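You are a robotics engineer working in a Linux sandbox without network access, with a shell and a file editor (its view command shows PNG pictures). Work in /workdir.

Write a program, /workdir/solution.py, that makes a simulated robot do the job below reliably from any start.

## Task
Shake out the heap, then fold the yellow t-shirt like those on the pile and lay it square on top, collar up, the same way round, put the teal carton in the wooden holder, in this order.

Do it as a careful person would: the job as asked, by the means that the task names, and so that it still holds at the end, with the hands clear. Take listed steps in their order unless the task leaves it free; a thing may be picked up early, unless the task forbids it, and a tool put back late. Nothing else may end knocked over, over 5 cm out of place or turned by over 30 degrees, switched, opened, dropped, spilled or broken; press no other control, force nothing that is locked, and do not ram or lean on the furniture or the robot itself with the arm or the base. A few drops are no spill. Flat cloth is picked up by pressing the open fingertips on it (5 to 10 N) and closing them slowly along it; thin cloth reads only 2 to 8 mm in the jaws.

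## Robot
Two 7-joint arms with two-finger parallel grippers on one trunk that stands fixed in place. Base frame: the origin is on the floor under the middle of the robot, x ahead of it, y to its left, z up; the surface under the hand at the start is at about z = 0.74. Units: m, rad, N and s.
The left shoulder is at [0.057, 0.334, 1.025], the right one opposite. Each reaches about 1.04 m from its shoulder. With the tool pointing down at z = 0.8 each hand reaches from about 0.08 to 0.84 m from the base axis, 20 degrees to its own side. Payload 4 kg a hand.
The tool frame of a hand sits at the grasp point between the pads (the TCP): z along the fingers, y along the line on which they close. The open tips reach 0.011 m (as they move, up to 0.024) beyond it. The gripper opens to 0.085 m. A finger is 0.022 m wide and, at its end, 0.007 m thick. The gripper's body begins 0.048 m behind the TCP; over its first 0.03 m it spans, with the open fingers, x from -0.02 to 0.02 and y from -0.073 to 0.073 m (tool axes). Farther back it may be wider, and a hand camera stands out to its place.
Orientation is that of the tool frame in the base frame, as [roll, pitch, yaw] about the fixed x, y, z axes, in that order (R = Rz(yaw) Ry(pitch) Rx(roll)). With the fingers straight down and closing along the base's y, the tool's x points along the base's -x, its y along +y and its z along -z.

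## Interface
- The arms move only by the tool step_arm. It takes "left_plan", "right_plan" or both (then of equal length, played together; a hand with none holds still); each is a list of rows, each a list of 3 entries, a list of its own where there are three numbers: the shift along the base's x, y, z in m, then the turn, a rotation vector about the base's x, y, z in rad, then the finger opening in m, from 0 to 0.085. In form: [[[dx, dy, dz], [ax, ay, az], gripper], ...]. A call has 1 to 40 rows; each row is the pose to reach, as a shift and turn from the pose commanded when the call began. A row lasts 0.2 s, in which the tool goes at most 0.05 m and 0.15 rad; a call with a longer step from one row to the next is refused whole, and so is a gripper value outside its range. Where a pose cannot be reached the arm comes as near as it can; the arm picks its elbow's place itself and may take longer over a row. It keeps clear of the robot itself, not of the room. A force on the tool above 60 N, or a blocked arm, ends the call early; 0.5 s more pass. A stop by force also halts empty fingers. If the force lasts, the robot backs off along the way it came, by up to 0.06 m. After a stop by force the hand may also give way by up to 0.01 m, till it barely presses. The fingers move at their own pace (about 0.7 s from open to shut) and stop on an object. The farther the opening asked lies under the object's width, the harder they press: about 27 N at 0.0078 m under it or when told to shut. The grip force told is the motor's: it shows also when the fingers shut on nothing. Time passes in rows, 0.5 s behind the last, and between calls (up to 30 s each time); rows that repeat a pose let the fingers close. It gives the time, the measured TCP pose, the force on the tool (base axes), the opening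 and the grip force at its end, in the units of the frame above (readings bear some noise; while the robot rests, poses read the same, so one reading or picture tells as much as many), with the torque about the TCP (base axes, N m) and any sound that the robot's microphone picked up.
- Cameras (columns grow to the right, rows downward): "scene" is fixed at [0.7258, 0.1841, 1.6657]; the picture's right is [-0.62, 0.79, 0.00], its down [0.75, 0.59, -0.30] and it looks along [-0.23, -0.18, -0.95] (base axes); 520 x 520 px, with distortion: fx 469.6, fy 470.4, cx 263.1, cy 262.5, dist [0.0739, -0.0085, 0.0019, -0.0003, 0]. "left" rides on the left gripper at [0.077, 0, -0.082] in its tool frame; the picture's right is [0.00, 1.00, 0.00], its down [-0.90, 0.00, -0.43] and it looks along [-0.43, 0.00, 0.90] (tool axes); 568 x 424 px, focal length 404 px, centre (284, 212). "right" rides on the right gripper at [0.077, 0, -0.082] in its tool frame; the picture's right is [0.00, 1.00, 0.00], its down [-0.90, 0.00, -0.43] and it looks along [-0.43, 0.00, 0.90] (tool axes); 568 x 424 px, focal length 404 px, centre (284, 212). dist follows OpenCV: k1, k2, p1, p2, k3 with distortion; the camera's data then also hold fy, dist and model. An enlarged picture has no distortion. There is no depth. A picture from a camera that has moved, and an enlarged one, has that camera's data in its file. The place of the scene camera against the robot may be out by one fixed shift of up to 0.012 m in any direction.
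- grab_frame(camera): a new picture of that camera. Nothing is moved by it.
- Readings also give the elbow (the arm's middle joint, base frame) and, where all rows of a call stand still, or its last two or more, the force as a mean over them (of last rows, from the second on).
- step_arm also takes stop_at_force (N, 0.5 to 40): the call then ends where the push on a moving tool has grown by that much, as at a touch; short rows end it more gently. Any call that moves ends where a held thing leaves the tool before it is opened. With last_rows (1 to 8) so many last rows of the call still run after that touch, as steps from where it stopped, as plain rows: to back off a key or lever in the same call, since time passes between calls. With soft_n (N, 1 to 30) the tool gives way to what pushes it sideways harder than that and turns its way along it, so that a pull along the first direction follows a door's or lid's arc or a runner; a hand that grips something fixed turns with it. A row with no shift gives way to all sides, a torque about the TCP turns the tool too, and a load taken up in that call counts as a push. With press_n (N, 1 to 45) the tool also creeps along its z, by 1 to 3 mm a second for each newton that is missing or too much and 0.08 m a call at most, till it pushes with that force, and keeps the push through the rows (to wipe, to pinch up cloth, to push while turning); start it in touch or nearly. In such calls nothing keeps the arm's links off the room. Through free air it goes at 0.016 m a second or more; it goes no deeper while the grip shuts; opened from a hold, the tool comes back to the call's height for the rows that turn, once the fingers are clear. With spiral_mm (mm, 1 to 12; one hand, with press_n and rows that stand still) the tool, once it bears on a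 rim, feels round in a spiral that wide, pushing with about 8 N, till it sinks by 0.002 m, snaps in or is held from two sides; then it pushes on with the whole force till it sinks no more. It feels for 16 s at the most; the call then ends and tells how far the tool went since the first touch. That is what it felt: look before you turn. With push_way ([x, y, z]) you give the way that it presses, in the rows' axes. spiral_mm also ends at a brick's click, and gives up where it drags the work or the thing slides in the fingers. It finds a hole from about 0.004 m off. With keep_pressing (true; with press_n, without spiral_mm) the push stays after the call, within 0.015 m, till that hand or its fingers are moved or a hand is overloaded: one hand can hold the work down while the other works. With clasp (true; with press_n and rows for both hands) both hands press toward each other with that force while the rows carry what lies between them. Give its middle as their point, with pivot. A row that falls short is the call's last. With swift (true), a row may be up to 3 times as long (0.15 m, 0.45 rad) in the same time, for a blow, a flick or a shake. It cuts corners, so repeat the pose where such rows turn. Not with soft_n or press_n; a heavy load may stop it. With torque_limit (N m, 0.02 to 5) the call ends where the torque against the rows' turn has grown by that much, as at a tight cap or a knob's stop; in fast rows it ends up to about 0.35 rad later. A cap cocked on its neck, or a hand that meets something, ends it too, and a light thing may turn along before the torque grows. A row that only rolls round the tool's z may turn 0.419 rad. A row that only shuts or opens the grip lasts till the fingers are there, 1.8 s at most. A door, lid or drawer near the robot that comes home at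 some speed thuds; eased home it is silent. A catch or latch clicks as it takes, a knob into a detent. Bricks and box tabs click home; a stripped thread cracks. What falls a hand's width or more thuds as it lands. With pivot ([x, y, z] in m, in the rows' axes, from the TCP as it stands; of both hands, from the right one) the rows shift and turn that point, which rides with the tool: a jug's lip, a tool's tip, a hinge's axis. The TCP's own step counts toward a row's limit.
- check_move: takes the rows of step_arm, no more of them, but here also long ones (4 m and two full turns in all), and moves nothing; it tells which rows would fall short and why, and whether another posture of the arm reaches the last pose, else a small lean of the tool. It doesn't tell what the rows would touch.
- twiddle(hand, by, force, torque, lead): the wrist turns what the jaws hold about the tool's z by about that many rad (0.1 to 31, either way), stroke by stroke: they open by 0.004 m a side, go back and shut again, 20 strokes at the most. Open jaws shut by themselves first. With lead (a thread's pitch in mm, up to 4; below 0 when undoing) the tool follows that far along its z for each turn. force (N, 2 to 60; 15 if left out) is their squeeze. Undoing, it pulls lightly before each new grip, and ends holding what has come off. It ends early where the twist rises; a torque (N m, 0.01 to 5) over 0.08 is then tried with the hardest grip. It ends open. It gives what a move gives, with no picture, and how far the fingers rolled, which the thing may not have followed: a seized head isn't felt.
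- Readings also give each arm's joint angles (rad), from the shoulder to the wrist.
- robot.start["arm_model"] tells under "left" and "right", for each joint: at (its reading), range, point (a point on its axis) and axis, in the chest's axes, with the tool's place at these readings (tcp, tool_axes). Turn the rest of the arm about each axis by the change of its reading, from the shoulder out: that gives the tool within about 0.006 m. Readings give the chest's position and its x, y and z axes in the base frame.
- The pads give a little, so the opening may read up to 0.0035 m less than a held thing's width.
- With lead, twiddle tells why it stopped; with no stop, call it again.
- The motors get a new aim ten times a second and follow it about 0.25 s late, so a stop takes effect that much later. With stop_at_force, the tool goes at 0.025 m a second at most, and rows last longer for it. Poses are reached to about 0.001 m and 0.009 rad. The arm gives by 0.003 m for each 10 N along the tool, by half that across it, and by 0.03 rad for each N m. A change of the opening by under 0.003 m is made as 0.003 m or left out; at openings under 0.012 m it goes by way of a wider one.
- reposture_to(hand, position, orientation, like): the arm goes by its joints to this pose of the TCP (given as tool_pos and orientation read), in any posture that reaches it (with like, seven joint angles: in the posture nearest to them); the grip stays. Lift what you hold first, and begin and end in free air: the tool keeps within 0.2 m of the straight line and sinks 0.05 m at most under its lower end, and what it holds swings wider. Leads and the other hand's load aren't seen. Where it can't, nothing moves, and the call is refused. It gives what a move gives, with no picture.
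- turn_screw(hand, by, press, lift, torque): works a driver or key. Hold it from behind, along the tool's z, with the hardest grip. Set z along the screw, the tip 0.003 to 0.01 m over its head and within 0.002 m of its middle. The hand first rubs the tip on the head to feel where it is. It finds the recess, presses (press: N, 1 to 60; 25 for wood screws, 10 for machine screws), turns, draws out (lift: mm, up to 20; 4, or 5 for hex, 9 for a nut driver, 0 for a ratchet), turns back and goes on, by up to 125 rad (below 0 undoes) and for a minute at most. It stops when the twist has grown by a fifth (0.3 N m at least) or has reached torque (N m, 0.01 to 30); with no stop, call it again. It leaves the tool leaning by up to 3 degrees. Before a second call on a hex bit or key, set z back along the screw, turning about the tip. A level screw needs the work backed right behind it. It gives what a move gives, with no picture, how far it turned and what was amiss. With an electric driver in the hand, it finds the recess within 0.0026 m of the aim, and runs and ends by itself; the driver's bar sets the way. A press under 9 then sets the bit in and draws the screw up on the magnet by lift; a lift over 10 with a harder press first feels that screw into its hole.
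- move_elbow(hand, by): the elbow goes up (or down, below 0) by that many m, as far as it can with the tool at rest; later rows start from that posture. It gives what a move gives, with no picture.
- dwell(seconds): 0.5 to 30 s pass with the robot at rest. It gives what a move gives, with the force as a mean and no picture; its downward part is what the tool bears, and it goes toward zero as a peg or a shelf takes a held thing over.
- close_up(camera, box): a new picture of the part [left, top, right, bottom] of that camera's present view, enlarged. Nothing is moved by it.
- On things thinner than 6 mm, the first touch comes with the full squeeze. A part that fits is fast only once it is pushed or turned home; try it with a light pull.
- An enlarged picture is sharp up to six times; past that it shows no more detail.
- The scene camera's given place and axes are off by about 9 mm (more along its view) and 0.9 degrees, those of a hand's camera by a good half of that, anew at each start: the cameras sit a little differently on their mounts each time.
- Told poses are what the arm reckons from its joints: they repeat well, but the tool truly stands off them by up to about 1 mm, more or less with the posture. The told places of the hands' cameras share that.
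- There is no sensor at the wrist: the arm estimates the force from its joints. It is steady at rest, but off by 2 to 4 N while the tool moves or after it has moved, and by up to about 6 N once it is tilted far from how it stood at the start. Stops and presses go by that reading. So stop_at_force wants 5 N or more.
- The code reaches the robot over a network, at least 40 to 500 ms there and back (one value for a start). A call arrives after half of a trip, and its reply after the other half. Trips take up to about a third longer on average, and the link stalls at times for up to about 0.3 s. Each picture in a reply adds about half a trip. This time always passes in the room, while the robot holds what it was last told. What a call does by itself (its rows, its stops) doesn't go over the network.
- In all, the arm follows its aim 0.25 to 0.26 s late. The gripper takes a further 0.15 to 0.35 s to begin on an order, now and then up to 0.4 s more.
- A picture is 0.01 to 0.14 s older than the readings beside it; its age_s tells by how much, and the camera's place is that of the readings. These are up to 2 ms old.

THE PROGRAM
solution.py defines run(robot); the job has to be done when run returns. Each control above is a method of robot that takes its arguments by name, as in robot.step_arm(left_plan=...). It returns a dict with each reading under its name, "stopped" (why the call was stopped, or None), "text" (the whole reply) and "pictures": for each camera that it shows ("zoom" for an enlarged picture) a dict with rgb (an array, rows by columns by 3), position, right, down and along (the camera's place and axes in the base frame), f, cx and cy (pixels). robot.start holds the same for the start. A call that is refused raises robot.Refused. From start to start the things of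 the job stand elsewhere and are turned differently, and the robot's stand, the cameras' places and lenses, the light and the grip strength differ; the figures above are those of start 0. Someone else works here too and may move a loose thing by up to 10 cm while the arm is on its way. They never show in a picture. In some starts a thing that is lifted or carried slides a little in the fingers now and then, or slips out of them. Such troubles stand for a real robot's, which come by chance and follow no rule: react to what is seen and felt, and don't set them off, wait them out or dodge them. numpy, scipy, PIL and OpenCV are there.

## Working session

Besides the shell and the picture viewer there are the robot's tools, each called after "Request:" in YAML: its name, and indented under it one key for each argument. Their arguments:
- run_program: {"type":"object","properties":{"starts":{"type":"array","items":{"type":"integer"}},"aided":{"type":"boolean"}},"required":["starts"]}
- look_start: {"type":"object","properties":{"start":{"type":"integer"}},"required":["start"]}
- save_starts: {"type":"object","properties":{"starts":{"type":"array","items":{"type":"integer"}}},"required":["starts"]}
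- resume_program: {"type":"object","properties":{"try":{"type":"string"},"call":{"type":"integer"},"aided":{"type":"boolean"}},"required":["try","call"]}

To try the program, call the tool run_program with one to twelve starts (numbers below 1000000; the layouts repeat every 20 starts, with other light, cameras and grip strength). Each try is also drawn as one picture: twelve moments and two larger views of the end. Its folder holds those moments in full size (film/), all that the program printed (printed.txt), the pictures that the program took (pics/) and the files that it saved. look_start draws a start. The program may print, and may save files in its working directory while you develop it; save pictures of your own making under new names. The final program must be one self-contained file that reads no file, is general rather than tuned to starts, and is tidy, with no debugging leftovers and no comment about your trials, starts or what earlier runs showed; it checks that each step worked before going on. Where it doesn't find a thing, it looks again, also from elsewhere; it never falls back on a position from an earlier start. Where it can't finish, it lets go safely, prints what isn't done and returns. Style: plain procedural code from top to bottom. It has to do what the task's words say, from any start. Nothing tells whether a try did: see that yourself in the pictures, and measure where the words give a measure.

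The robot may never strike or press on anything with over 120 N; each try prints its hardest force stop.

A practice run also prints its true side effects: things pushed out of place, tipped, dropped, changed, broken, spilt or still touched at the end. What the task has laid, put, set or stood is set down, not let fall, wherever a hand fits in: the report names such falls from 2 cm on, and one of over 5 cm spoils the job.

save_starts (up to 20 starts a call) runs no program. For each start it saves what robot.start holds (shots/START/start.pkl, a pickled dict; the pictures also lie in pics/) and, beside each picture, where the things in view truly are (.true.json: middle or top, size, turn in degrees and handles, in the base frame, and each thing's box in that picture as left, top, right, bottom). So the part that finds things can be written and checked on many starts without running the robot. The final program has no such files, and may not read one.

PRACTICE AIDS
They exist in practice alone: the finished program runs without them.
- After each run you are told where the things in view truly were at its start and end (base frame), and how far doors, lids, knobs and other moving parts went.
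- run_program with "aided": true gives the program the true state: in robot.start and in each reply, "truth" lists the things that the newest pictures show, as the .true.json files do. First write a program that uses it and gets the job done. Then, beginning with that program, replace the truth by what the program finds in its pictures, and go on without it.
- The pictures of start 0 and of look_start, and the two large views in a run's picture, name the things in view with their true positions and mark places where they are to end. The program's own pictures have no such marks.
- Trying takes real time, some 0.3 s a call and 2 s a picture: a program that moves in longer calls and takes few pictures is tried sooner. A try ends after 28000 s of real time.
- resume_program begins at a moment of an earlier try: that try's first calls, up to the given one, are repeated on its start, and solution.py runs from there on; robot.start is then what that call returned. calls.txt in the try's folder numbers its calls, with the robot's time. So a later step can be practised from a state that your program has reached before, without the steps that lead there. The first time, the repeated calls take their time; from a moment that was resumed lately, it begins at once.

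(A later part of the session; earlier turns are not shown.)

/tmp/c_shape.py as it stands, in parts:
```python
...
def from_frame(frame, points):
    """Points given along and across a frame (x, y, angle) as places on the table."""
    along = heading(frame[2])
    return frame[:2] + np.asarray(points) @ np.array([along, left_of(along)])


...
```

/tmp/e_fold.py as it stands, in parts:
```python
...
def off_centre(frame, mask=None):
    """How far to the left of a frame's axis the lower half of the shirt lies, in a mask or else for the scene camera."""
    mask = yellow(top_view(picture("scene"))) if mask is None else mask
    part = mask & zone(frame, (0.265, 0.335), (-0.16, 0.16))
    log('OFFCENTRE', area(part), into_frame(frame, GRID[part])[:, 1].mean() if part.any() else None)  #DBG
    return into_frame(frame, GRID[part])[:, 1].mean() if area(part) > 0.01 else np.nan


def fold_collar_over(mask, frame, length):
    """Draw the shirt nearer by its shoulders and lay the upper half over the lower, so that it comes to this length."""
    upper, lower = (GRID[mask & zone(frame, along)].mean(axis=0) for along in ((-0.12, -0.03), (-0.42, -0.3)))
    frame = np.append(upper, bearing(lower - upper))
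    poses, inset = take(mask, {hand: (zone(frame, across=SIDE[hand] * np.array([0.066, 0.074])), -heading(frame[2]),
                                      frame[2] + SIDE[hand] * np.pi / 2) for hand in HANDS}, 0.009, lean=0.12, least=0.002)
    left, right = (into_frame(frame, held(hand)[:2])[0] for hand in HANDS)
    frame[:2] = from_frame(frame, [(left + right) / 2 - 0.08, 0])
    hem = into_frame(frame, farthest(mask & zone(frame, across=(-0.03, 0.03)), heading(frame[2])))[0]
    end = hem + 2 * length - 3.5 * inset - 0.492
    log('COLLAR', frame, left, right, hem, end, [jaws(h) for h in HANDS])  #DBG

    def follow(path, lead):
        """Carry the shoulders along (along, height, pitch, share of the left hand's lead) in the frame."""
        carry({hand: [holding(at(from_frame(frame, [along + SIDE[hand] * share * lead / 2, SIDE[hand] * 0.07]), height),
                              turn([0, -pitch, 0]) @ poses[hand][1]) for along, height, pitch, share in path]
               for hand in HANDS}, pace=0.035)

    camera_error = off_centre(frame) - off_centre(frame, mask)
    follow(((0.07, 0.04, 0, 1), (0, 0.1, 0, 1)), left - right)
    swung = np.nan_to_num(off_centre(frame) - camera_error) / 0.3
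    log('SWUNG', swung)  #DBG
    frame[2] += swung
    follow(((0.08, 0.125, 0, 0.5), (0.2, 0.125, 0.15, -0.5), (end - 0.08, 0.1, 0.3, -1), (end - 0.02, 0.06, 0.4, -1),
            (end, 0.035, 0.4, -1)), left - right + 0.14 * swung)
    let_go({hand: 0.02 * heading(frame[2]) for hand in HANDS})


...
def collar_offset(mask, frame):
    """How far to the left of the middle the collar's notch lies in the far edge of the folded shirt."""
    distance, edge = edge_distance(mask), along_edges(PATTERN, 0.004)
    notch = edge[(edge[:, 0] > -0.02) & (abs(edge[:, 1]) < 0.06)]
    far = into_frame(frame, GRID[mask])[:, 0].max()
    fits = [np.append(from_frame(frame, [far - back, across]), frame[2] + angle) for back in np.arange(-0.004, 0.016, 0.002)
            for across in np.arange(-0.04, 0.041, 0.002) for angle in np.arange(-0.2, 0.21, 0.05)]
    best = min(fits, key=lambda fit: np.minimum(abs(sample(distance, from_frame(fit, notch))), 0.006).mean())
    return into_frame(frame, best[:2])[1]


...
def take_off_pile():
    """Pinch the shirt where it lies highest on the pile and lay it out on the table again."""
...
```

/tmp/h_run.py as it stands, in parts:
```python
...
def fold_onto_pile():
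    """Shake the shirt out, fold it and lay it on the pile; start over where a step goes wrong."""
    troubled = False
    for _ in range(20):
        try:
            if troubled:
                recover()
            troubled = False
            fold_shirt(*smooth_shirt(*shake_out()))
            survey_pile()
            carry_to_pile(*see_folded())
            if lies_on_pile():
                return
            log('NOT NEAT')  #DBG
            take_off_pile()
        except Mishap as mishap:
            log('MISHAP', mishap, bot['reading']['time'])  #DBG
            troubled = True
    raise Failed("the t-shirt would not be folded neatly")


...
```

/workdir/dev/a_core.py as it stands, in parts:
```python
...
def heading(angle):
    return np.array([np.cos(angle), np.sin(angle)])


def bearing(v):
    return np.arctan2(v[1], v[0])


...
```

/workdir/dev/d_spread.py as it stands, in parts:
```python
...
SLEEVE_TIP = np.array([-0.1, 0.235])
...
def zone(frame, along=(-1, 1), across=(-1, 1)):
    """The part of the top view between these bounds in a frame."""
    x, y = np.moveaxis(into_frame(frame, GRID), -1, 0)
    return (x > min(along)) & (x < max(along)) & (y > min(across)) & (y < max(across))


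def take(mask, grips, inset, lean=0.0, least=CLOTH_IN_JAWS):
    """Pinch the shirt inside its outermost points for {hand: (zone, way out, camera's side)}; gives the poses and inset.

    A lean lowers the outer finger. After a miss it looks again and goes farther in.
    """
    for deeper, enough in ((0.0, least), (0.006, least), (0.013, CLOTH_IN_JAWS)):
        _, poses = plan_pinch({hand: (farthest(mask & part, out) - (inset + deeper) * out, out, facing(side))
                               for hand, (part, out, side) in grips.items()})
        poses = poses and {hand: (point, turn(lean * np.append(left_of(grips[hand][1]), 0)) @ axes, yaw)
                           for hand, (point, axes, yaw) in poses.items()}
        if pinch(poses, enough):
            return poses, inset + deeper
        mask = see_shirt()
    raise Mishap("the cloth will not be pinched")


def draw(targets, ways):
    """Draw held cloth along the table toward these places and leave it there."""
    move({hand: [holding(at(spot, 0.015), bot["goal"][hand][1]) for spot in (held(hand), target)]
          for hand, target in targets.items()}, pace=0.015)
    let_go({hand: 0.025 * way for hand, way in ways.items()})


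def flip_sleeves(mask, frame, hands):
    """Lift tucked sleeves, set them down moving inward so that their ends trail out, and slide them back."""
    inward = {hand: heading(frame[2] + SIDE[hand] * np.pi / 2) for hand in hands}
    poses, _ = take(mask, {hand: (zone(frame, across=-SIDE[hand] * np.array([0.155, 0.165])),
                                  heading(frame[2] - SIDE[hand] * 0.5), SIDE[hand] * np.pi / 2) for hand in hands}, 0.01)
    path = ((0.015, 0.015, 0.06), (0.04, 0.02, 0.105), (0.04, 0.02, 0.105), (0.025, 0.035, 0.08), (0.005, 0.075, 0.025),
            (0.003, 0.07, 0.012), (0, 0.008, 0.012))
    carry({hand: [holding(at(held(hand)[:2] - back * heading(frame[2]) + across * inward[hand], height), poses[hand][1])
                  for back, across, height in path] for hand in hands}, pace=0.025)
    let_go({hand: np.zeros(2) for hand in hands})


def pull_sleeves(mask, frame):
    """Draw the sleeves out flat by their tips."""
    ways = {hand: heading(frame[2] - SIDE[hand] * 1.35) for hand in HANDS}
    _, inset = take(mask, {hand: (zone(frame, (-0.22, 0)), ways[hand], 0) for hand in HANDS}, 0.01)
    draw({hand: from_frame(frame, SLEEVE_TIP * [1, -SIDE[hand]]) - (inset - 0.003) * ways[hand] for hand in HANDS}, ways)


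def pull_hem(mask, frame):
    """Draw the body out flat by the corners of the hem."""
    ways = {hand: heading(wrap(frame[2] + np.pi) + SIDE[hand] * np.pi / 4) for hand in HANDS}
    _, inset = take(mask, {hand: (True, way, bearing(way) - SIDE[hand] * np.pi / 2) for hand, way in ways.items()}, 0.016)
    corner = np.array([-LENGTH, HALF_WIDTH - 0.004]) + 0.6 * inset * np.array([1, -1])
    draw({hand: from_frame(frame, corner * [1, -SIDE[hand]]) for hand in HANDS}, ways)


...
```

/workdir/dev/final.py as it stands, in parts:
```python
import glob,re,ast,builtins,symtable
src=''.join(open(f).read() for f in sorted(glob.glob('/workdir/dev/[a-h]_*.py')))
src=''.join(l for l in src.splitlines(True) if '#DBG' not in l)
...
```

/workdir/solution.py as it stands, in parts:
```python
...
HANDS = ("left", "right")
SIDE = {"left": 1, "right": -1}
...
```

```bash
cd /workdir; python3 - <<'EOF'
def rep(f,a,b):
    p='/workdir/dev/'+f; s=open(p).read()
    assert s.count(a)==1,(f,a,s.count(a))
    open(p,'w').write(s.replace(a,b))
rep('d_spread.py','''    """Pinch the shirt inside its outermost points for {hand: (zone, way out, camera's side)}; gives the poses and inset.

    A lean lowers the outer finger. After a miss it looks again and goes farther in.
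''','''    """Pinch the shirt inside its outermost points for {hand: (zone, way out, camera's side)}.

    A lean lowers the outer finger. After a miss it looks again and goes farther in. Gives the poses and the inset.
''')
rep('d_spread.py','''    poses, _ = take(mask, {hand: (zone(frame, across=-SIDE[hand] * np.array([0.155, 0.165])),
                                  heading(frame[2] - SIDE[hand] * 0.5), SIDE[hand] * np.pi / 2) for hand in hands}, 0.01)
''','''    grips = {hand: (zone(frame, across=-SIDE[hand] * np.array([0.155, 0.165])), heading(frame[2] - SIDE[hand] * 0.5),
                    SIDE[hand] * np.pi / 2) for hand in hands}
    poses, _ = take(mask, grips, 0.01)
''')
rep('d_spread.py','''    draw({hand: from_frame(frame, SLEEVE_TIP * [1, -SIDE[hand]]) - (inset - 0.003) * ways[hand] for hand in HANDS}, ways)
''','''    tips = {hand: from_frame(frame, SLEEVE_TIP * [1, -SIDE[hand]]) for hand in HANDS}
    draw({hand: tips[hand] - (inset - 0.003) * ways[hand] for hand in HANDS}, ways)
''')
rep('d_spread.py','''    _, inset = take(mask, {hand: (True, way, bearing(way) - SIDE[hand] * np.pi / 2) for hand, way in ways.items()}, 0.016)
''','''    grips = {hand: (True, way, bearing(way) - SIDE[hand] * np.pi / 2) for hand, way in ways.items()}
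    _, inset = take(mask, grips, 0.016)
''')
rep('e_fold.py','''"""How far to the left of a frame's axis the lower half of the shirt lies, in a mask or else for the scene camera."""''',
'''"""How far left of a frame's axis the shirt's lower half lies, in a mask or else for the scene camera."""''')
rep('e_fold.py','''    poses, inset = take(mask, {hand: (zone(frame, across=SIDE[hand] * np.array([0.066, 0.074])), -heading(frame[2]),
                                      frame[2] + SIDE[hand] * np.pi / 2) for hand in HANDS}, 0.009, lean=0.12, least=0.002)
''','''    grips = {hand: (zone(frame, across=SIDE[hand] * np.array([0.066, 0.074])), -heading(frame[2]),
                    frame[2] + SIDE[hand] * np.pi / 2) for hand in HANDS}
    poses, inset = take(mask, grips, 0.009, lean=0.12, least=0.002)
''')
rep('e_fold.py','''    fits = [np.append(from_frame(frame, [far - back, across]), frame[2] + angle) for back in np.arange(-0.004, 0.016, 0.002)
            for across in np.arange(-0.04, 0.041, 0.002) for angle in np.arange(-0.2, 0.21, 0.05)]
''','''    fits = [np.append(from_frame(frame, [far - back, across]), frame[2] + angle)
            for back in np.arange(-0.004, 0.016, 0.002) for across in np.arange(-0.04, 0.041, 0.002)
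            for angle in np.arange(-0.2, 0.21, 0.05)]
''')
rep('h_run.py','''            log('NOT NEAT')  #DBG
            take_off_pile()
        except Mishap as mishap:
''','''            print("Starting over, as the shirt does not lie square on the pile.")
            take_off_pile()
        except Mishap as mishap:
            print(f"Starting over, as {mishap}.")
''')
EOF
python3 dev/final.py; cat dev/fake.py | head -60; cat dev/dry.sh; cat dev/done.py; cat dev/lib.py
```

```text
unused globals {'run'}
keys {'pile', 'robot', 'dice', 'board', 'reading', 'mount', 'goal', 'grips used'} lines 1296 long []
"""kinematics-free stand-in to catch plain errors: poses are reached exactly, pictures are stored ones"""
import json, glob, pickle, sys, os, numpy as np, time
from scipy.spatial.transform import Rotation as Rot
class Fake:
    class Refused(Exception): pass
    def __init__(s, shots):
        s.start = pickle.load(open('/workdir/shots/0/start.pkl', 'rb')); s.r = dict(s.start); s.shots = shots; s.k = 0
    def reposture_to(s, hand, position, orientation, like=None):
        s.r[hand + '_tool_pos'] = position; s.r[hand + '_orientation'] = orientation; return dict(s.r)
    def step_arm(s, left_plan=None, right_plan=None, swift=False, **k):
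        for h, pl in (('left', left_plan), ('right', right_plan)):
            if pl is None: continue
            assert 1 <= len(pl) <= 40
            p, R = np.zeros(3), Rot.identity()
            for d, a, g in pl:
                assert np.linalg.norm(d - p) <= (0.15 if swift else 0.05) + 1e-9, (d, p)
                assert (Rot.from_rotvec(a) * R.inv()).magnitude() <= (0.45 if swift else 0.15)
                assert 0 <= g <= 0.085
                p, R = np.array(d), Rot.from_rotvec(a)
            if 'stop_at_force' in k: p = p * 0.1; s.r['stopped'] = 'touch'
            else: s.r['stopped'] = None
            s.r[h + '_tool_pos'] = (s.r[h + '_tool_pos'] + p).tolist()
            s.r[h + '_orientation'] = (R * Rot.from_euler('xyz', s.r[h + '_orientation'])).as_euler('xyz').tolist()
            s.r[h + '_opening'] = max(g, 0.003)
        s.r['time'] += 0.2 * len(left_plan or right_plan) + 0.5
        return dict(s.r)
    def dwell(s, seconds): return dict(s.r)
    def grab_frame(s, camera):
        if camera == 'scene': return dict(s.r, pictures=s.start['pictures'], truth=json.load(open(glob.glob('/workdir/shots/0/pics/*scene.true.json')[0]))['things'])
        s.k += 1
        return dict(s.r, pictures={camera: s.shots[min(s.k - 1, len(s.shots) - 1)]})
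    def close_up(s, camera, box): return dict(s.r, pictures={'zoom': s.shots[min(max(s.k - 1, 0), len(s.shots) - 1)]})
def load(f):
    d = pickle.load(open(f, 'rb'))
    return d['shot'] if isinstance(d, dict) else d[0]
if __name__ == '__main__':
    shots = [load(f) for f in sys.argv[1:]]
    os.makedirs('/tmp/fake', exist_ok=True); os.chdir('/tmp/fake'); sys.path.insert(0, '/workdir')
    import solution
    t = time.time(); solution.run(Fake(shots)); print('ok', time.time() - t)
#!/bin/bash
cd /workdir; python3 dev/fake.py "$@" 2>&1 | tail -4; grep -v '^  [lr] t' /tmp/fake/log.txt | sed 's/^  rows [0-9]* gap//' | tr '\n' ' ' | sed 's/DUMP/\nDUMP/g; s/np.float64//g; s/array//g; s/\([0-9]\.[0-9][0-9][0-9]\)[0-9]*/\1/g' | cut -c1-250
exec(open('/workdir/dev/lib.py').read())
# true-scale views of the finished piles in the frame of the true top shirt
ims=[]
for d in sorted(glob.glob(f'/workdir/runs/{sys.argv[1]}_start*'),key=lambda s:int(s.split('start')[1])):
    fs=sorted(glob.glob(d+'/*done.pkl'))
    if not fs: continue
    t=load((sorted(glob.glob(d+'/*pile.pkl')) or sorted(glob.glob('/workdir/runs/031_start'+d.split('start')[1]+'/*pile.pkl')))[0])['truth']['folded yellow t-shirt']
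    D=load(fs[-1]); fr=np.array([*t['centre'][:2],np.radians(t['yaw']+90)])
    a,b=np.mgrid[0.16:-0.16:-0.0008,0.16:-0.16:-0.0008]
    P=from_frame(fr,np.dstack([a,b])); u,v=project(D['shot'],np.dstack([P,np.full(a.shape,0.805)]))
    im=cv2.remap(D['shot']['rgb'],u.astype(np.float32),v.astype(np.float32),cv2.INTER_CUBIC)[:,:,::-1].copy()
    px=lambda q:tuple(np.round((0.16-np.array(q)[::-1])/0.0008).astype(int).tolist())
    for g,c in ((0,(255,0,0)),(0.015,(0,0,255)),(-0.025,(0,160,0))):
        cv2.rectangle(im,px([0.1145+g,0.0945+g]),px([-0.1145-g,-0.0945-g]),c,1)
    s=D['truth'].get('yellow t-shirt')
    if s:
        C=into_frame(fr,np.array(s['corners'])[:,:2])
        for q in C: cv2.circle(im,px(q),3,(0,0,255),-1)
        cv2.circle(im,px(into_frame(fr,s['neck'][:2])),3,(255,0,255),-1)
        print(d.split('start')[1],'pile err',np.round(into_frame(fr,D['frame'][0][:2]),3),round(D['frame'][0][2]-fr[2],2),np.round(D['frame'][1:],3),'x',np.round(np.sort(C[:,0]),3),'y',np.round(np.sort(C[:,1]),3),'neck',np.round(into_frame(fr,s['neck'][:2]),3),s['top_z'])
    cv2.putText(im,d.split('start')[1],(3,15),0,0.6,(0,0,255),2); ims.append(im)
mont(ims,min(4,len(ims)))
import os,sys,glob,pickle
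_cwd=os.getcwd(); os.makedirs('/tmp/fake',exist_ok=True); os.chdir('/tmp/fake')
exec(''.join(open(f).read() for f in sorted(glob.glob('/workdir/dev/[a-h]_*.py'))))
os.chdir(_cwd)
def load(f):
    d=pickle.load(open(f,'rb'))
    if isinstance(d,dict) and 'shot' in d and 'axes' not in d['shot']: d['shot']['axes']=np.column_stack([d['shot'][k] for k in ('right','down','along')])
    return d
def bgr(view): return np.clip(view[:,:,::-1]*215,0,255).astype(np.uint8).copy()
def mont(ims,c,name='/workdir/view/m.jpg'):
    ims=list(ims)
    while len(ims)%c: ims.append(ims[0]*0)
    cv2.imwrite(name,np.vstack([np.hstack(ims[i:i+c]) for i in range(0,len(ims),c)]),[cv2.IMWRITE_JPEG_QUALITY,90])
```

Request:
run_program:
  starts: [100,102,103,104,107,113,115,116,111,114,119,101]

```text
start 100: the program ran to its end; ended at 752 s after 308 calls; force stops 0; side effects: none; picture: runs/045_start100/film.png
truly, at the start (base frame, m): yellow t-shirt middle [0.678, 0.07, 0.775], its own corners (two of the hem, then the upper outer ends) [[0.722, 0.063, 0.741], [0.672, 0.043, 0.742], [0.562, 0.061, 0.741], [0.718, 0.128, 0.741]], the middle of its top edge [0.649, 0.071, 0.796], 18% lying open; teal carton middle [0.574, 0.291, 0.763], turned -92.0 degrees; wooden holder top [0.719, 0.277, 0.753], turned -96.0 degrees; folded yellow t-shirt middle [0.66, 0.446, 0.78], turned -95.0 degrees; pile board middle [0.661, 0.405, 0.753], turned -96.0 degrees; folded yellow t-shirt middle [0.67, 0.445, 0.759], turned -97.0 degrees
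truly, at the end (base frame, m): yellow t-shirt middle [0.646, 0.445, 0.805], its own corners (two of the hem, then the upper outer ends) [[0.71, 0.478, 0.808], [0.691, 0.424, 0.796], [0.693, 0.462, 0.802], [0.686, 0.443, 0.8]], the middle of its top edge [0.764, 0.432, 0.792], 28% lying open; teal carton middle [0.722, 0.277, 0.767], turned -97.0 degrees; wooden holder top [0.719, 0.277, 0.753], turned -96.0 degrees; folded yellow t-shirt middle [0.66, 0.446, 0.78], turned -95.0 degrees; pile board middle [0.661, 0.405, 0.753], turned -96.0 degrees; folded yellow t-shirt middle [0.67, 0.445, 0.759], turned -97.0 degrees
Starting over, as the fold is not neat.

start 102: the program ran to its end; ended at 379 s after 155 calls; force stops 0; side effects: none; picture: runs/045_start102/film.png
truly, at the start (base frame, m): yellow t-shirt middle [0.652, 0.07, 0.775], its own corners (two of the hem, then the upper outer ends) [[0.608, 0.077, 0.741], [0.658, 0.097, 0.742], [0.767, 0.08, 0.741], [0.612, 0.012, 0.741]], the middle of its top edge [0.681, 0.069, 0.796], 18% lying open; teal carton middle [0.541, 0.266, 0.763], turned -91.0 degrees; wooden holder top [0.685, 0.253, 0.753], turned -95.0 degrees; folded yellow t-shirt middle [0.624, 0.421, 0.78], turned -94.0 degrees; pile board middle [0.626, 0.381, 0.753], turned -95.0 degrees; folded yellow t-shirt middle [0.634, 0.421, 0.759], turned -96.0 degrees
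truly, at the end (base frame, m): yellow t-shirt middle [0.61, 0.417, 0.805], its own corners (two of the hem, then the upper outer ends) [[0.676, 0.429, 0.795], [0.657, 0.357, 0.807], [0.656, 0.455, 0.803], [0.639, 0.42, 0.8]], the middle of its top edge [0.73, 0.405, 0.792], 27% lying open; teal carton middle [0.685, 0.253, 0.767], turned -96.0 degrees; wooden holder top [0.685, 0.253, 0.753], turned -95.0 degrees; folded yellow t-shirt middle [0.624, 0.422, 0.78], turned -94.0 degrees; folded yellow t-shirt middle [0.634, 0.421, 0.759], turned -96.0 degrees; pile board middle [0.626, 0.381, 0.753], turned -95.0 degrees

start 103: the program ran to its end; ended at 634 s after 250 calls; force stops 0; side effects: none; picture: runs/045_start103/film.png
truly, at the start (base frame, m): yellow t-shirt middle [0.678, 0.071, 0.775], its own corners (two of the hem, then the upper outer ends) [[0.722, 0.063, 0.741], [0.672, 0.044, 0.742], [0.562, 0.061, 0.741], [0.718, 0.128, 0.741]], the middle of its top edge [0.649, 0.071, 0.796], 18% lying open; teal carton middle [0.568, 0.317, 0.763], turned -102.0 degrees; wooden holder top [0.707, 0.276, 0.753], turned -106.0 degrees; folded yellow t-shirt middle [0.68, 0.453, 0.78], turned -105.0 degrees; pile board middle [0.673, 0.413, 0.753], turned -106.0 degrees; folded yellow t-shirt middle [0.689, 0.453, 0.759], turned -107.0 degrees
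truly, at the end (base frame, m): yellow t-shirt middle [0.661, 0.454, 0.806], its own corners (two of the hem, then the upper outer ends) [[0.739, 0.483, 0.799], [0.69, 0.416, 0.798], [0.695, 0.475, 0.796], [0.684, 0.44, 0.808]], the middle of its top edge [0.755, 0.431, 0.792], 26% lying open; teal carton middle [0.568, 0.317, 0.763], turned -102.0 degrees; wooden holder top [0.707, 0.276, 0.753], turned -106.0 degrees; folded yellow t-shirt middle [0.68, 0.453, 0.78], turned -105.0 degrees; folded yellow t-shirt middle [0.689, 0.453, 0.759], turned -107.0 degrees; pile board middle [0.673, 0.413, 0.753], turned -106.0 degrees; blue towel middle [0.66, 0.936, 0.761], its own corners [[0.748, 0.958, 0.757], [0.668, 0.914, 0.743], [0.7, 0.835, 0.743], [0.62, 1.032, 0.743]], 27% lying open
Starting over, as the shirt got out of shape.
Starting over, as the shirt got out of shape.
Starting over, as the arms would meet.
Starting over, as the arms would meet.
Starting over, as the arms would meet.
Starting over, as the arms would meet.
Starting over, as the arms would meet.
Starting over, as the arms would meet.
Starting over, as the arms would meet.
Starting over, as the arms would meet.
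Starting over, as the arms would meet.
Starting over, as the arms would meet.
Starting over, as the arms would meet.
Starting over, as the arms would meet.
Starting over, as the arms would meet.
Starting over, as the arms would meet.
Starting over, as the arms would meet.
Starting over, as the arms would meet.
Starting over, as the arms would meet.
Starting over, as the arms would meet.
Not done, as the t-shirt would not be folded neatly: the t-shirt is not folded on the pile; the carton is not in the holder.

start 104: the program ran to its end; ended at 700 s after 272 calls; force stops 0; side effects: none; picture: runs/045_start104/film.png
truly, at the start (base frame, m): yellow t-shirt middle [0.656, 0.073, 0.772], its own corners (two of the hem, then the upper outer ends) [[0.66, -0.006, 0.741], [0.651, 0.066, 0.741], [0.754, 0.122, 0.741], [0.579, 0.018, 0.741]], the middle of its top edge [0.678, 0.157, 0.745], 20% lying open; teal carton middle [0.562, 0.289, 0.763], turned -93.0 degrees; wooden holder top [0.706, 0.271, 0.753], turned -97.0 degrees; folded yellow t-shirt middle [0.651, 0.442, 0.78], turned -96.0 degrees; pile board middle [0.651, 0.401, 0.753], turned -97.0 degrees; folded yellow t-shirt middle [0.661, 0.439, 0.759], turned -98.0 degrees
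truly, at the end (base frame, m): yellow t-shirt middle [0.637, 0.444, 0.806], its own corners (two of the hem, then the upper outer ends) [[0.69, 0.468, 0.802], [0.688, 0.399, 0.805], [0.661, 0.459, 0.802], [0.683, 0.41, 0.807]], the middle of its top edge [0.722, 0.432, 0.792], 26% lying open; teal carton middle [0.706, 0.27, 0.767], turned -98.0 degrees; wooden holder top [0.706, 0.271, 0.753], turned -97.0 degrees; folded yellow t-shirt middle [0.65, 0.443, 0.78], turned -95.0 degrees; pile board middle [0.651, 0.401, 0.753], turned -97.0 degrees; folded yellow t-shirt middle [0.661, 0.439, 0.759], turned -98.0 degrees
Starting over, as the cloth slipped.
Starting over, as the arms would meet.
Starting over, as the arms would meet.

start 107: the program ran to its end; ended at 1481 s after 588 calls; force stops 0; side effects: none; picture: runs/045_start107/film.png
truly, at the start (base frame, m): yellow t-shirt middle [0.674, 0.067, 0.772], its own corners (two of the hem, then the upper outer ends) [[0.67, 0.146, 0.741], [0.679, 0.074, 0.741], [0.576, 0.018, 0.741], [0.751, 0.122, 0.741]], the middle of its top edge [0.652, -0.017, 0.745], 20% lying open; teal carton middle [0.542, 0.255, 0.763], turned -87.0 degrees; wooden holder top [0.687, 0.251, 0.753], turned -91.0 degrees; folded yellow t-shirt middle [0.616, 0.415, 0.78], turned -90.0 degrees; pile board middle [0.62, 0.375, 0.753], turned -91.0 degrees; folded yellow t-shirt middle [0.626, 0.418, 0.759], turned -93.0 degrees
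truly, at the end (base frame, m): yellow t-shirt middle [0.603, 0.408, 0.805], its own corners (two of the hem, then the upper outer ends) [[0.668, 0.435, 0.801], [0.659, 0.385, 0.803], [0.617, 0.392, 0.8], [0.626, 0.407, 0.807]], the middle of its top edge [0.719, 0.405, 0.792], 27% lying open; teal carton middle [0.688, 0.25, 0.767], turned -89.0 degrees; wooden holder top [0.687, 0.251, 0.753], turned -91.0 degrees; folded yellow t-shirt middle [0.614, 0.412, 0.78], turned -91.0 degrees; pile board middle [0.62, 0.375, 0.753], turned -91.0 degrees
Starting over, as the fold is not neat.
Starting over, as the cloth slipped.
Starting over, as the shirt does not lie square on the pile.
Starting over, as the shirt does not lie square on the pile.

start 113: the program ran to its end; ended at 723 s after 294 calls; force stops 0; side effects: none; picture: runs/045_start113/film.png
truly, at the start (base frame, m): yellow t-shirt middle [0.678, 0.071, 0.775], its own corners (two of the hem, then the upper outer ends) [[0.722, 0.063, 0.741], [0.672, 0.044, 0.742], [0.562, 0.061, 0.741], [0.718, 0.128, 0.741]], the middle of its top edge [0.649, 0.071, 0.796], 18% lying open; teal carton middle [0.555, 0.299, 0.763], turned -97.0 degrees; wooden holder top [0.698, 0.273, 0.753], turned -101.0 degrees; pile board middle [0.651, 0.406, 0.753], turned -101.0 degrees; folded yellow t-shirt middle [0.653, 0.446, 0.78], turned -99.0 degrees; folded yellow t-shirt middle [0.663, 0.443, 0.759], turned -102.0 degrees
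truly, at the end (base frame, m): yellow t-shirt middle [0.642, 0.443, 0.806], its own corners (two of the hem, then the upper outer ends) [[0.713, 0.461, 0.804], [0.699, 0.396, 0.802], [0.701, 0.478, 0.808], [0.662, 0.408, 0.807]], the middle of its top edge [0.759, 0.431, 0.792], 25% lying open; teal carton middle [0.555, 0.299, 0.763], turned -97.0 degrees; wooden holder top [0.698, 0.273, 0.753], turned -101.0 degrees; folded yellow t-shirt middle [0.653, 0.446, 0.78], turned -99.0 degrees; folded yellow t-shirt middle [0.663, 0.443, 0.759], turned -102.0 degrees; pile board middle [0.651, 0.406, 0.753], turned -101.0 degrees
Starting over, as the shirt got out of shape.
Starting over, as the shirt got out of shape.
Starting over, as the arms would meet.
Starting over, as the arms would meet.
Starting over, as the arms would meet.
Starting over, as the arms would meet.
Starting over, as the arms would meet.
Starting over, as the arms would meet.
Starting over, as the arms would meet.
Starting over, as the arms would meet.
Starting over, as the arms would meet.
Starting over, as the arms would meet.
Starting over, as the arms would meet.
Starting over, as the arms would meet.
Starting over, as the arms would meet.
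Starting over, as the arms would meet.
Starting over, as the arms would meet.
Starting over, as the arms would meet.
Starting over, as the arms would meet.
Starting over, as the arms would meet.
Not done, as the t-shirt would not be folded neatly: the t-shirt is not folded on the pile; the carton is not in the holder.

start 115: the program ran to its end; ended at 595 s after 237 calls; force stops 0; side effects: none; picture: runs/045_start115/film.png
truly, at the start (base frame, m): yellow t-shirt middle [0.678, 0.071, 0.775], its own corners (two of the hem, then the upper outer ends) [[0.722, 0.063, 0.741], [0.672, 0.044, 0.742], [0.562, 0.061, 0.741], [0.718, 0.128, 0.741]], the middle of its top edge [0.649, 0.071, 0.796], 18% lying open; teal carton middle [0.574, 0.262, 0.763], turned -81.0 degrees; wooden holder top [0.719, 0.274, 0.753], turned -85.0 degrees; folded yellow t-shirt middle [0.63, 0.43, 0.78], turned -84.0 degrees; pile board middle [0.639, 0.39, 0.753], turned -85.0 degrees; folded yellow t-shirt middle [0.642, 0.438, 0.759], turned -86.0 degrees
truly, at the end (base frame, m): yellow t-shirt middle [0.616, 0.429, 0.806], its own corners (two of the hem, then the upper outer ends) [[0.684, 0.455, 0.808], [0.664, 0.39, 0.805], [0.624, 0.456, 0.799], [0.637, 0.394, 0.815]], the middle of its top edge [0.714, 0.44, 0.793], 24% lying open; teal carton middle [0.719, 0.273, 0.767], turned -86.0 degrees; wooden holder top [0.719, 0.274, 0.753], turned -85.0 degrees; folded yellow t-shirt middle [0.63, 0.43, 0.78], turned -84.0 degrees; folded yellow t-shirt middle [0.642, 0.438, 0.759], turned -86.0 degrees; pile board middle [0.639, 0.39, 0.753], turned -85.0 degrees

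start 116: the program ran to its end; ended at 1148 s after 437 calls; force stops 0; side effects: none; picture: runs/045_start116/film.png
truly, at the start (base frame, m): yellow t-shirt middle [0.652, 0.07, 0.775], its own corners (two of the hem, then the upper outer ends) [[0.608, 0.077, 0.741], [0.658, 0.097, 0.742], [0.767, 0.08, 0.741], [0.612, 0.012, 0.741]], the middle of its top edge [0.681, 0.069, 0.796], 18% lying open; teal carton middle [0.567, 0.266, 0.763], turned -78.0 degrees; wooden holder top [0.711, 0.287, 0.753], turned -82.0 degrees; folded yellow t-shirt middle [0.613, 0.437, 0.78], turned -80.0 degrees; pile board middle [0.624, 0.397, 0.753], turned -82.0 degrees; folded yellow t-shirt middle [0.624, 0.448, 0.759], turned -83.0 degrees
truly, at the end (base frame, m): yellow t-shirt middle [0.602, 0.435, 0.805], its own corners (two of the hem, then the upper outer ends) [[0.668, 0.474, 0.799], [0.65, 0.405, 0.804], [0.633, 0.46, 0.797], [0.624, 0.416, 0.802]], the middle of its top edge [0.716, 0.464, 0.792], 27% lying open; teal carton middle [0.712, 0.288, 0.767], turned -82.0 degrees; wooden holder top [0.711, 0.287, 0.753], turned -82.0 degrees; folded yellow t-shirt middle [0.613, 0.436, 0.78], turned -80.0 degrees; folded yellow t-shirt middle [0.624, 0.448, 0.759], turned -83.0 degrees; pile board middle [0.624, 0.397, 0.753], turned -82.0 degrees
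Starting over, as the fold is not neat.
Starting over, as the cloth slipped.

start 111: the program ran to its end; ended at 373 s after 155 calls; force stops 0; side effects: none; picture: runs/045_start111/film.png
truly, at the start (base frame, m): yellow t-shirt middle [0.678, 0.07, 0.775], its own corners (two of the hem, then the upper outer ends) [[0.722, 0.063, 0.741], [0.672, 0.043, 0.742], [0.562, 0.061, 0.741], [0.718, 0.128, 0.741]], the middle of its top edge [0.649, 0.071, 0.796], 18% lying open; teal carton middle [0.54, 0.266, 0.763], turned -89.0 degrees; wooden holder top [0.685, 0.258, 0.753], turned -93.0 degrees; folded yellow t-shirt middle [0.619, 0.424, 0.78], turned -92.0 degrees; pile board middle [0.622, 0.384, 0.753], turned -93.0 degrees; folded yellow t-shirt middle [0.629, 0.425, 0.759], turned -95.0 degrees
truly, at the end (base frame, m): yellow t-shirt middle [0.6, 0.421, 0.805], its own corners (two of the hem, then the upper outer ends) [[0.681, 0.453, 0.797], [0.65, 0.392, 0.796], [0.631, 0.411, 0.797], [0.617, 0.384, 0.809]], the middle of its top edge [0.725, 0.419, 0.792], 29% lying open; teal carton middle [0.685, 0.259, 0.767], turned -92.0 degrees; wooden holder top [0.685, 0.258, 0.753], turned -93.0 degrees; folded yellow t-shirt middle [0.618, 0.422, 0.78], turned -93.0 degrees; folded yellow t-shirt middle [0.629, 0.425, 0.759], turned -95.0 degrees; pile board middle [0.622, 0.384, 0.753], turned -93.0 degrees

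start 114: the program ran to its end; ended at 1159 s after 492 calls; force stops 0; side effects: none; picture: runs/045_start114/film.png
truly, at the start (base frame, m): yellow t-shirt middle [0.656, 0.073, 0.772], its own corners (two of the hem, then the upper outer ends) [[0.66, -0.006, 0.741], [0.651, 0.066, 0.741], [0.754, 0.123, 0.741], [0.579, 0.019, 0.741]], the middle of its top edge [0.678, 0.157, 0.745], 20% lying open; teal carton middle [0.572, 0.281, 0.763], turned -98.0 degrees; wooden holder top [0.714, 0.25, 0.753], turned -102.0 degrees; folded yellow t-shirt middle [0.675, 0.424, 0.78], turned -101.0 degrees; pile board middle [0.672, 0.384, 0.753], turned -102.0 degrees; folded yellow t-shirt middle [0.685, 0.422, 0.759], turned -104.0 degrees
truly, at the end (base frame, m): yellow t-shirt middle [0.663, 0.425, 0.806], its own corners (two of the hem, then the upper outer ends) [[0.736, 0.438, 0.794], [0.703, 0.371, 0.807], [0.718, 0.47, 0.806], [0.677, 0.399, 0.8]], the middle of its top edge [0.784, 0.405, 0.792], 26% lying open; teal carton middle [0.713, 0.25, 0.767], turned -102.0 degrees; wooden holder top [0.714, 0.25, 0.753], turned -102.0 degrees; folded yellow t-shirt middle [0.675, 0.424, 0.78], turned -101.0 degrees; pile board middle [0.671, 0.384, 0.753], turned -102.0 degrees; folded yellow t-shirt middle [0.685, 0.422, 0.759], turned -104.0 degrees
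Starting over, as the fold is not neat.
Starting over, as the fold is not neat.

start 119: the program ran to its end; ended at 435 s after 183 calls; force stops 0; side effects: none; picture: runs/045_start119/film.png
truly, at the start (base frame, m): yellow t-shirt middle [0.678, 0.071, 0.775], its own corners (two of the hem, then the upper outer ends) [[0.722, 0.063, 0.741], [0.672, 0.044, 0.742], [0.562, 0.061, 0.741], [0.718, 0.128, 0.741]], the middle of its top edge [0.649, 0.071, 0.796], 18% lying open; teal carton middle [0.574, 0.305, 0.763], turned -101.0 degrees; wooden holder top [0.714, 0.268, 0.753], turned -105.0 degrees; folded yellow t-shirt middle [0.684, 0.444, 0.78], turned -104.0 degrees; pile board middle [0.678, 0.404, 0.753], turned -105.0 degrees; folded yellow t-shirt middle [0.694, 0.444, 0.759], turned -106.0 degrees
truly, at the end (base frame, m): yellow t-shirt middle [0.671, 0.446, 0.805], its own corners (two of the hem, then the upper outer ends) [[0.738, 0.451, 0.81], [0.717, 0.375, 0.804], [0.706, 0.458, 0.799], [0.701, 0.404, 0.803]], the middle of its top edge [0.783, 0.425, 0.792], 27% lying open; teal carton middle [0.713, 0.267, 0.767], turned -106.0 degrees; wooden holder top [0.714, 0.268, 0.753], turned -105.0 degrees; folded yellow t-shirt middle [0.684, 0.444, 0.78], turned -104.0 degrees; pile board middle [0.678, 0.404, 0.753], turned -105.0 degrees; folded yellow t-shirt middle [0.694, 0.444, 0.759], turned -106.0 degrees

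start 101: the program ran to its end; ended at 431 s after 181 calls; force stops 0; side effects: none; picture: runs/045_start101/film.png
truly, at the start (base frame, m): yellow t-shirt middle [0.652, 0.07, 0.775], its own corners (two of the hem, then the upper outer ends) [[0.608, 0.077, 0.741], [0.658, 0.097, 0.742], [0.768, 0.079, 0.741], [0.612, 0.012, 0.741]], the middle of its top edge [0.681, 0.069, 0.796], 18% lying open; teal carton middle [0.565, 0.307, 0.763], turned -107.0 degrees; wooden holder top [0.7, 0.256, 0.753], turned -111.0 degrees; pile board middle [0.678, 0.395, 0.753], turned -111.0 degrees; folded yellow t-shirt middle [0.688, 0.434, 0.78], turned -110.0 degrees; folded yellow t-shirt middle [0.697, 0.437, 0.759], turned -112.0 degrees
truly, at the end (base frame, m): yellow t-shirt middle [0.672, 0.436, 0.805], its own corners (two of the hem, then the upper outer ends) [[0.748, 0.437, 0.799], [0.689, 0.357, 0.813], [0.72, 0.452, 0.802], [0.681, 0.404, 0.801]], the middle of its top edge [0.785, 0.407, 0.792], 27% lying open; teal carton middle [0.565, 0.307, 0.763], turned -107.0 degrees; wooden holder top [0.7, 0.256, 0.753], turned -111.0 degrees; folded yellow t-shirt middle [0.688, 0.434, 0.78], turned -110.0 degrees; folded yellow t-shirt middle [0.697, 0.437, 0.759], turned -112.0 degrees; pile board middle [0.678, 0.395, 0.753], turned -111.0 degrees; blue towel middle [0.66, 0.935, 0.761], its own corners [[0.749, 0.958, 0.757], [0.669, 0.914, 0.743], [0.701, 0.835, 0.743], [0.62, 1.032, 0.743]], 27% lying open
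Starting over, as the arms would meet.
Starting over, as the arms would meet.
Starting over, as the arms would meet.
Starting over, as the arms would meet.
Starting over, as the arms would meet.
Starting over, as the arms would meet.
Starting over, as the arms would meet.
Starting over, as the arms would meet.
Starting over, as the arms would meet.
Starting over, as the arms would meet.
Starting over, as the arms would meet.
Starting over, as the arms would meet.
Starting over, as the arms would meet.
Starting over, as the arms would meet.
Starting over, as the arms would meet.
Starting over, as the arms would meet.
Starting over, as the arms would meet.
Starting over, as the arms would meet.
Starting over, as the arms would meet.
Starting over, as the arms would meet.
Not done, as the t-shirt would not be folded neatly: the t-shirt is not folded on the pile; the carton is not in the holder.
```

```bash
cd /workdir; ls runs/045_start101 runs/045_start101/pics | head -80; tail -32 runs/045_start101/calls.txt | cut -c1-260
```

```text
runs/045_start101:
calls.txt
film
film.png
pics
printed.txt
solution.py

runs/045_start101/pics:
000_left.json
000_left.png
000_right.json
000_right.png
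000_scene.json
000_scene.png
006_left.json
006_left.png
008_left.json
008_left.png
011_left.json
011_left.png
013_left.json
013_left.png
016_left.json
016_left.png
018_left.json
018_left.png
021_left.json
021_left.png
023_left.json
023_left.png
026_left.json
026_left.png
040_left.json
040_left.png
059_left.json
059_left.png
078_left.json
078_left.png
097_left.json
097_left.png
113_left.json
113_left.png
122_left.json
122_left.png
131_left.json
131_left.png
141_left.json
141_left.png
150_left.json
150_left.png
161_left.json
161_left.png
169_left.json
169_left.png
173_scene.json
173_scene.png
175_scene.json
175_scene.png
180_left.json
180_left.png
182_left.json
182_left.png
184_left.json
184_left.png
149 378.1 s step_arm
150 378.3 s grab_frame
151 381.5 s step_arm
152 382.9 s step_arm
153 384.2 s step_arm
154 385.9 s step_arm
155 389.1 s step_arm
156 392.3 s step_arm
157 398.1 s step_arm
158 404.4 s step_arm
159 406.2 s step_arm
160 408.9 s step_arm
161 410.7 s step_arm
162 411.6 s step_arm
163 412.5 s step_arm
164 413.4 s step_arm
165 414.3 s step_arm
166 415.2 s step_arm
167 416.1 s step_arm
168 417.1 s step_arm
169 417.9 s step_arm
170 418.9 s step_arm
171 419.8 s step_arm
172 420.7 s step_arm
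173 421.6 s step_arm
174 422.5 s step_arm
175 423.4 s step_arm
176 424.3 s step_arm
177 425.2 s step_arm
178 426.1 s step_arm
179 427.1 s step_arm
180 431.2 s step_arm
```

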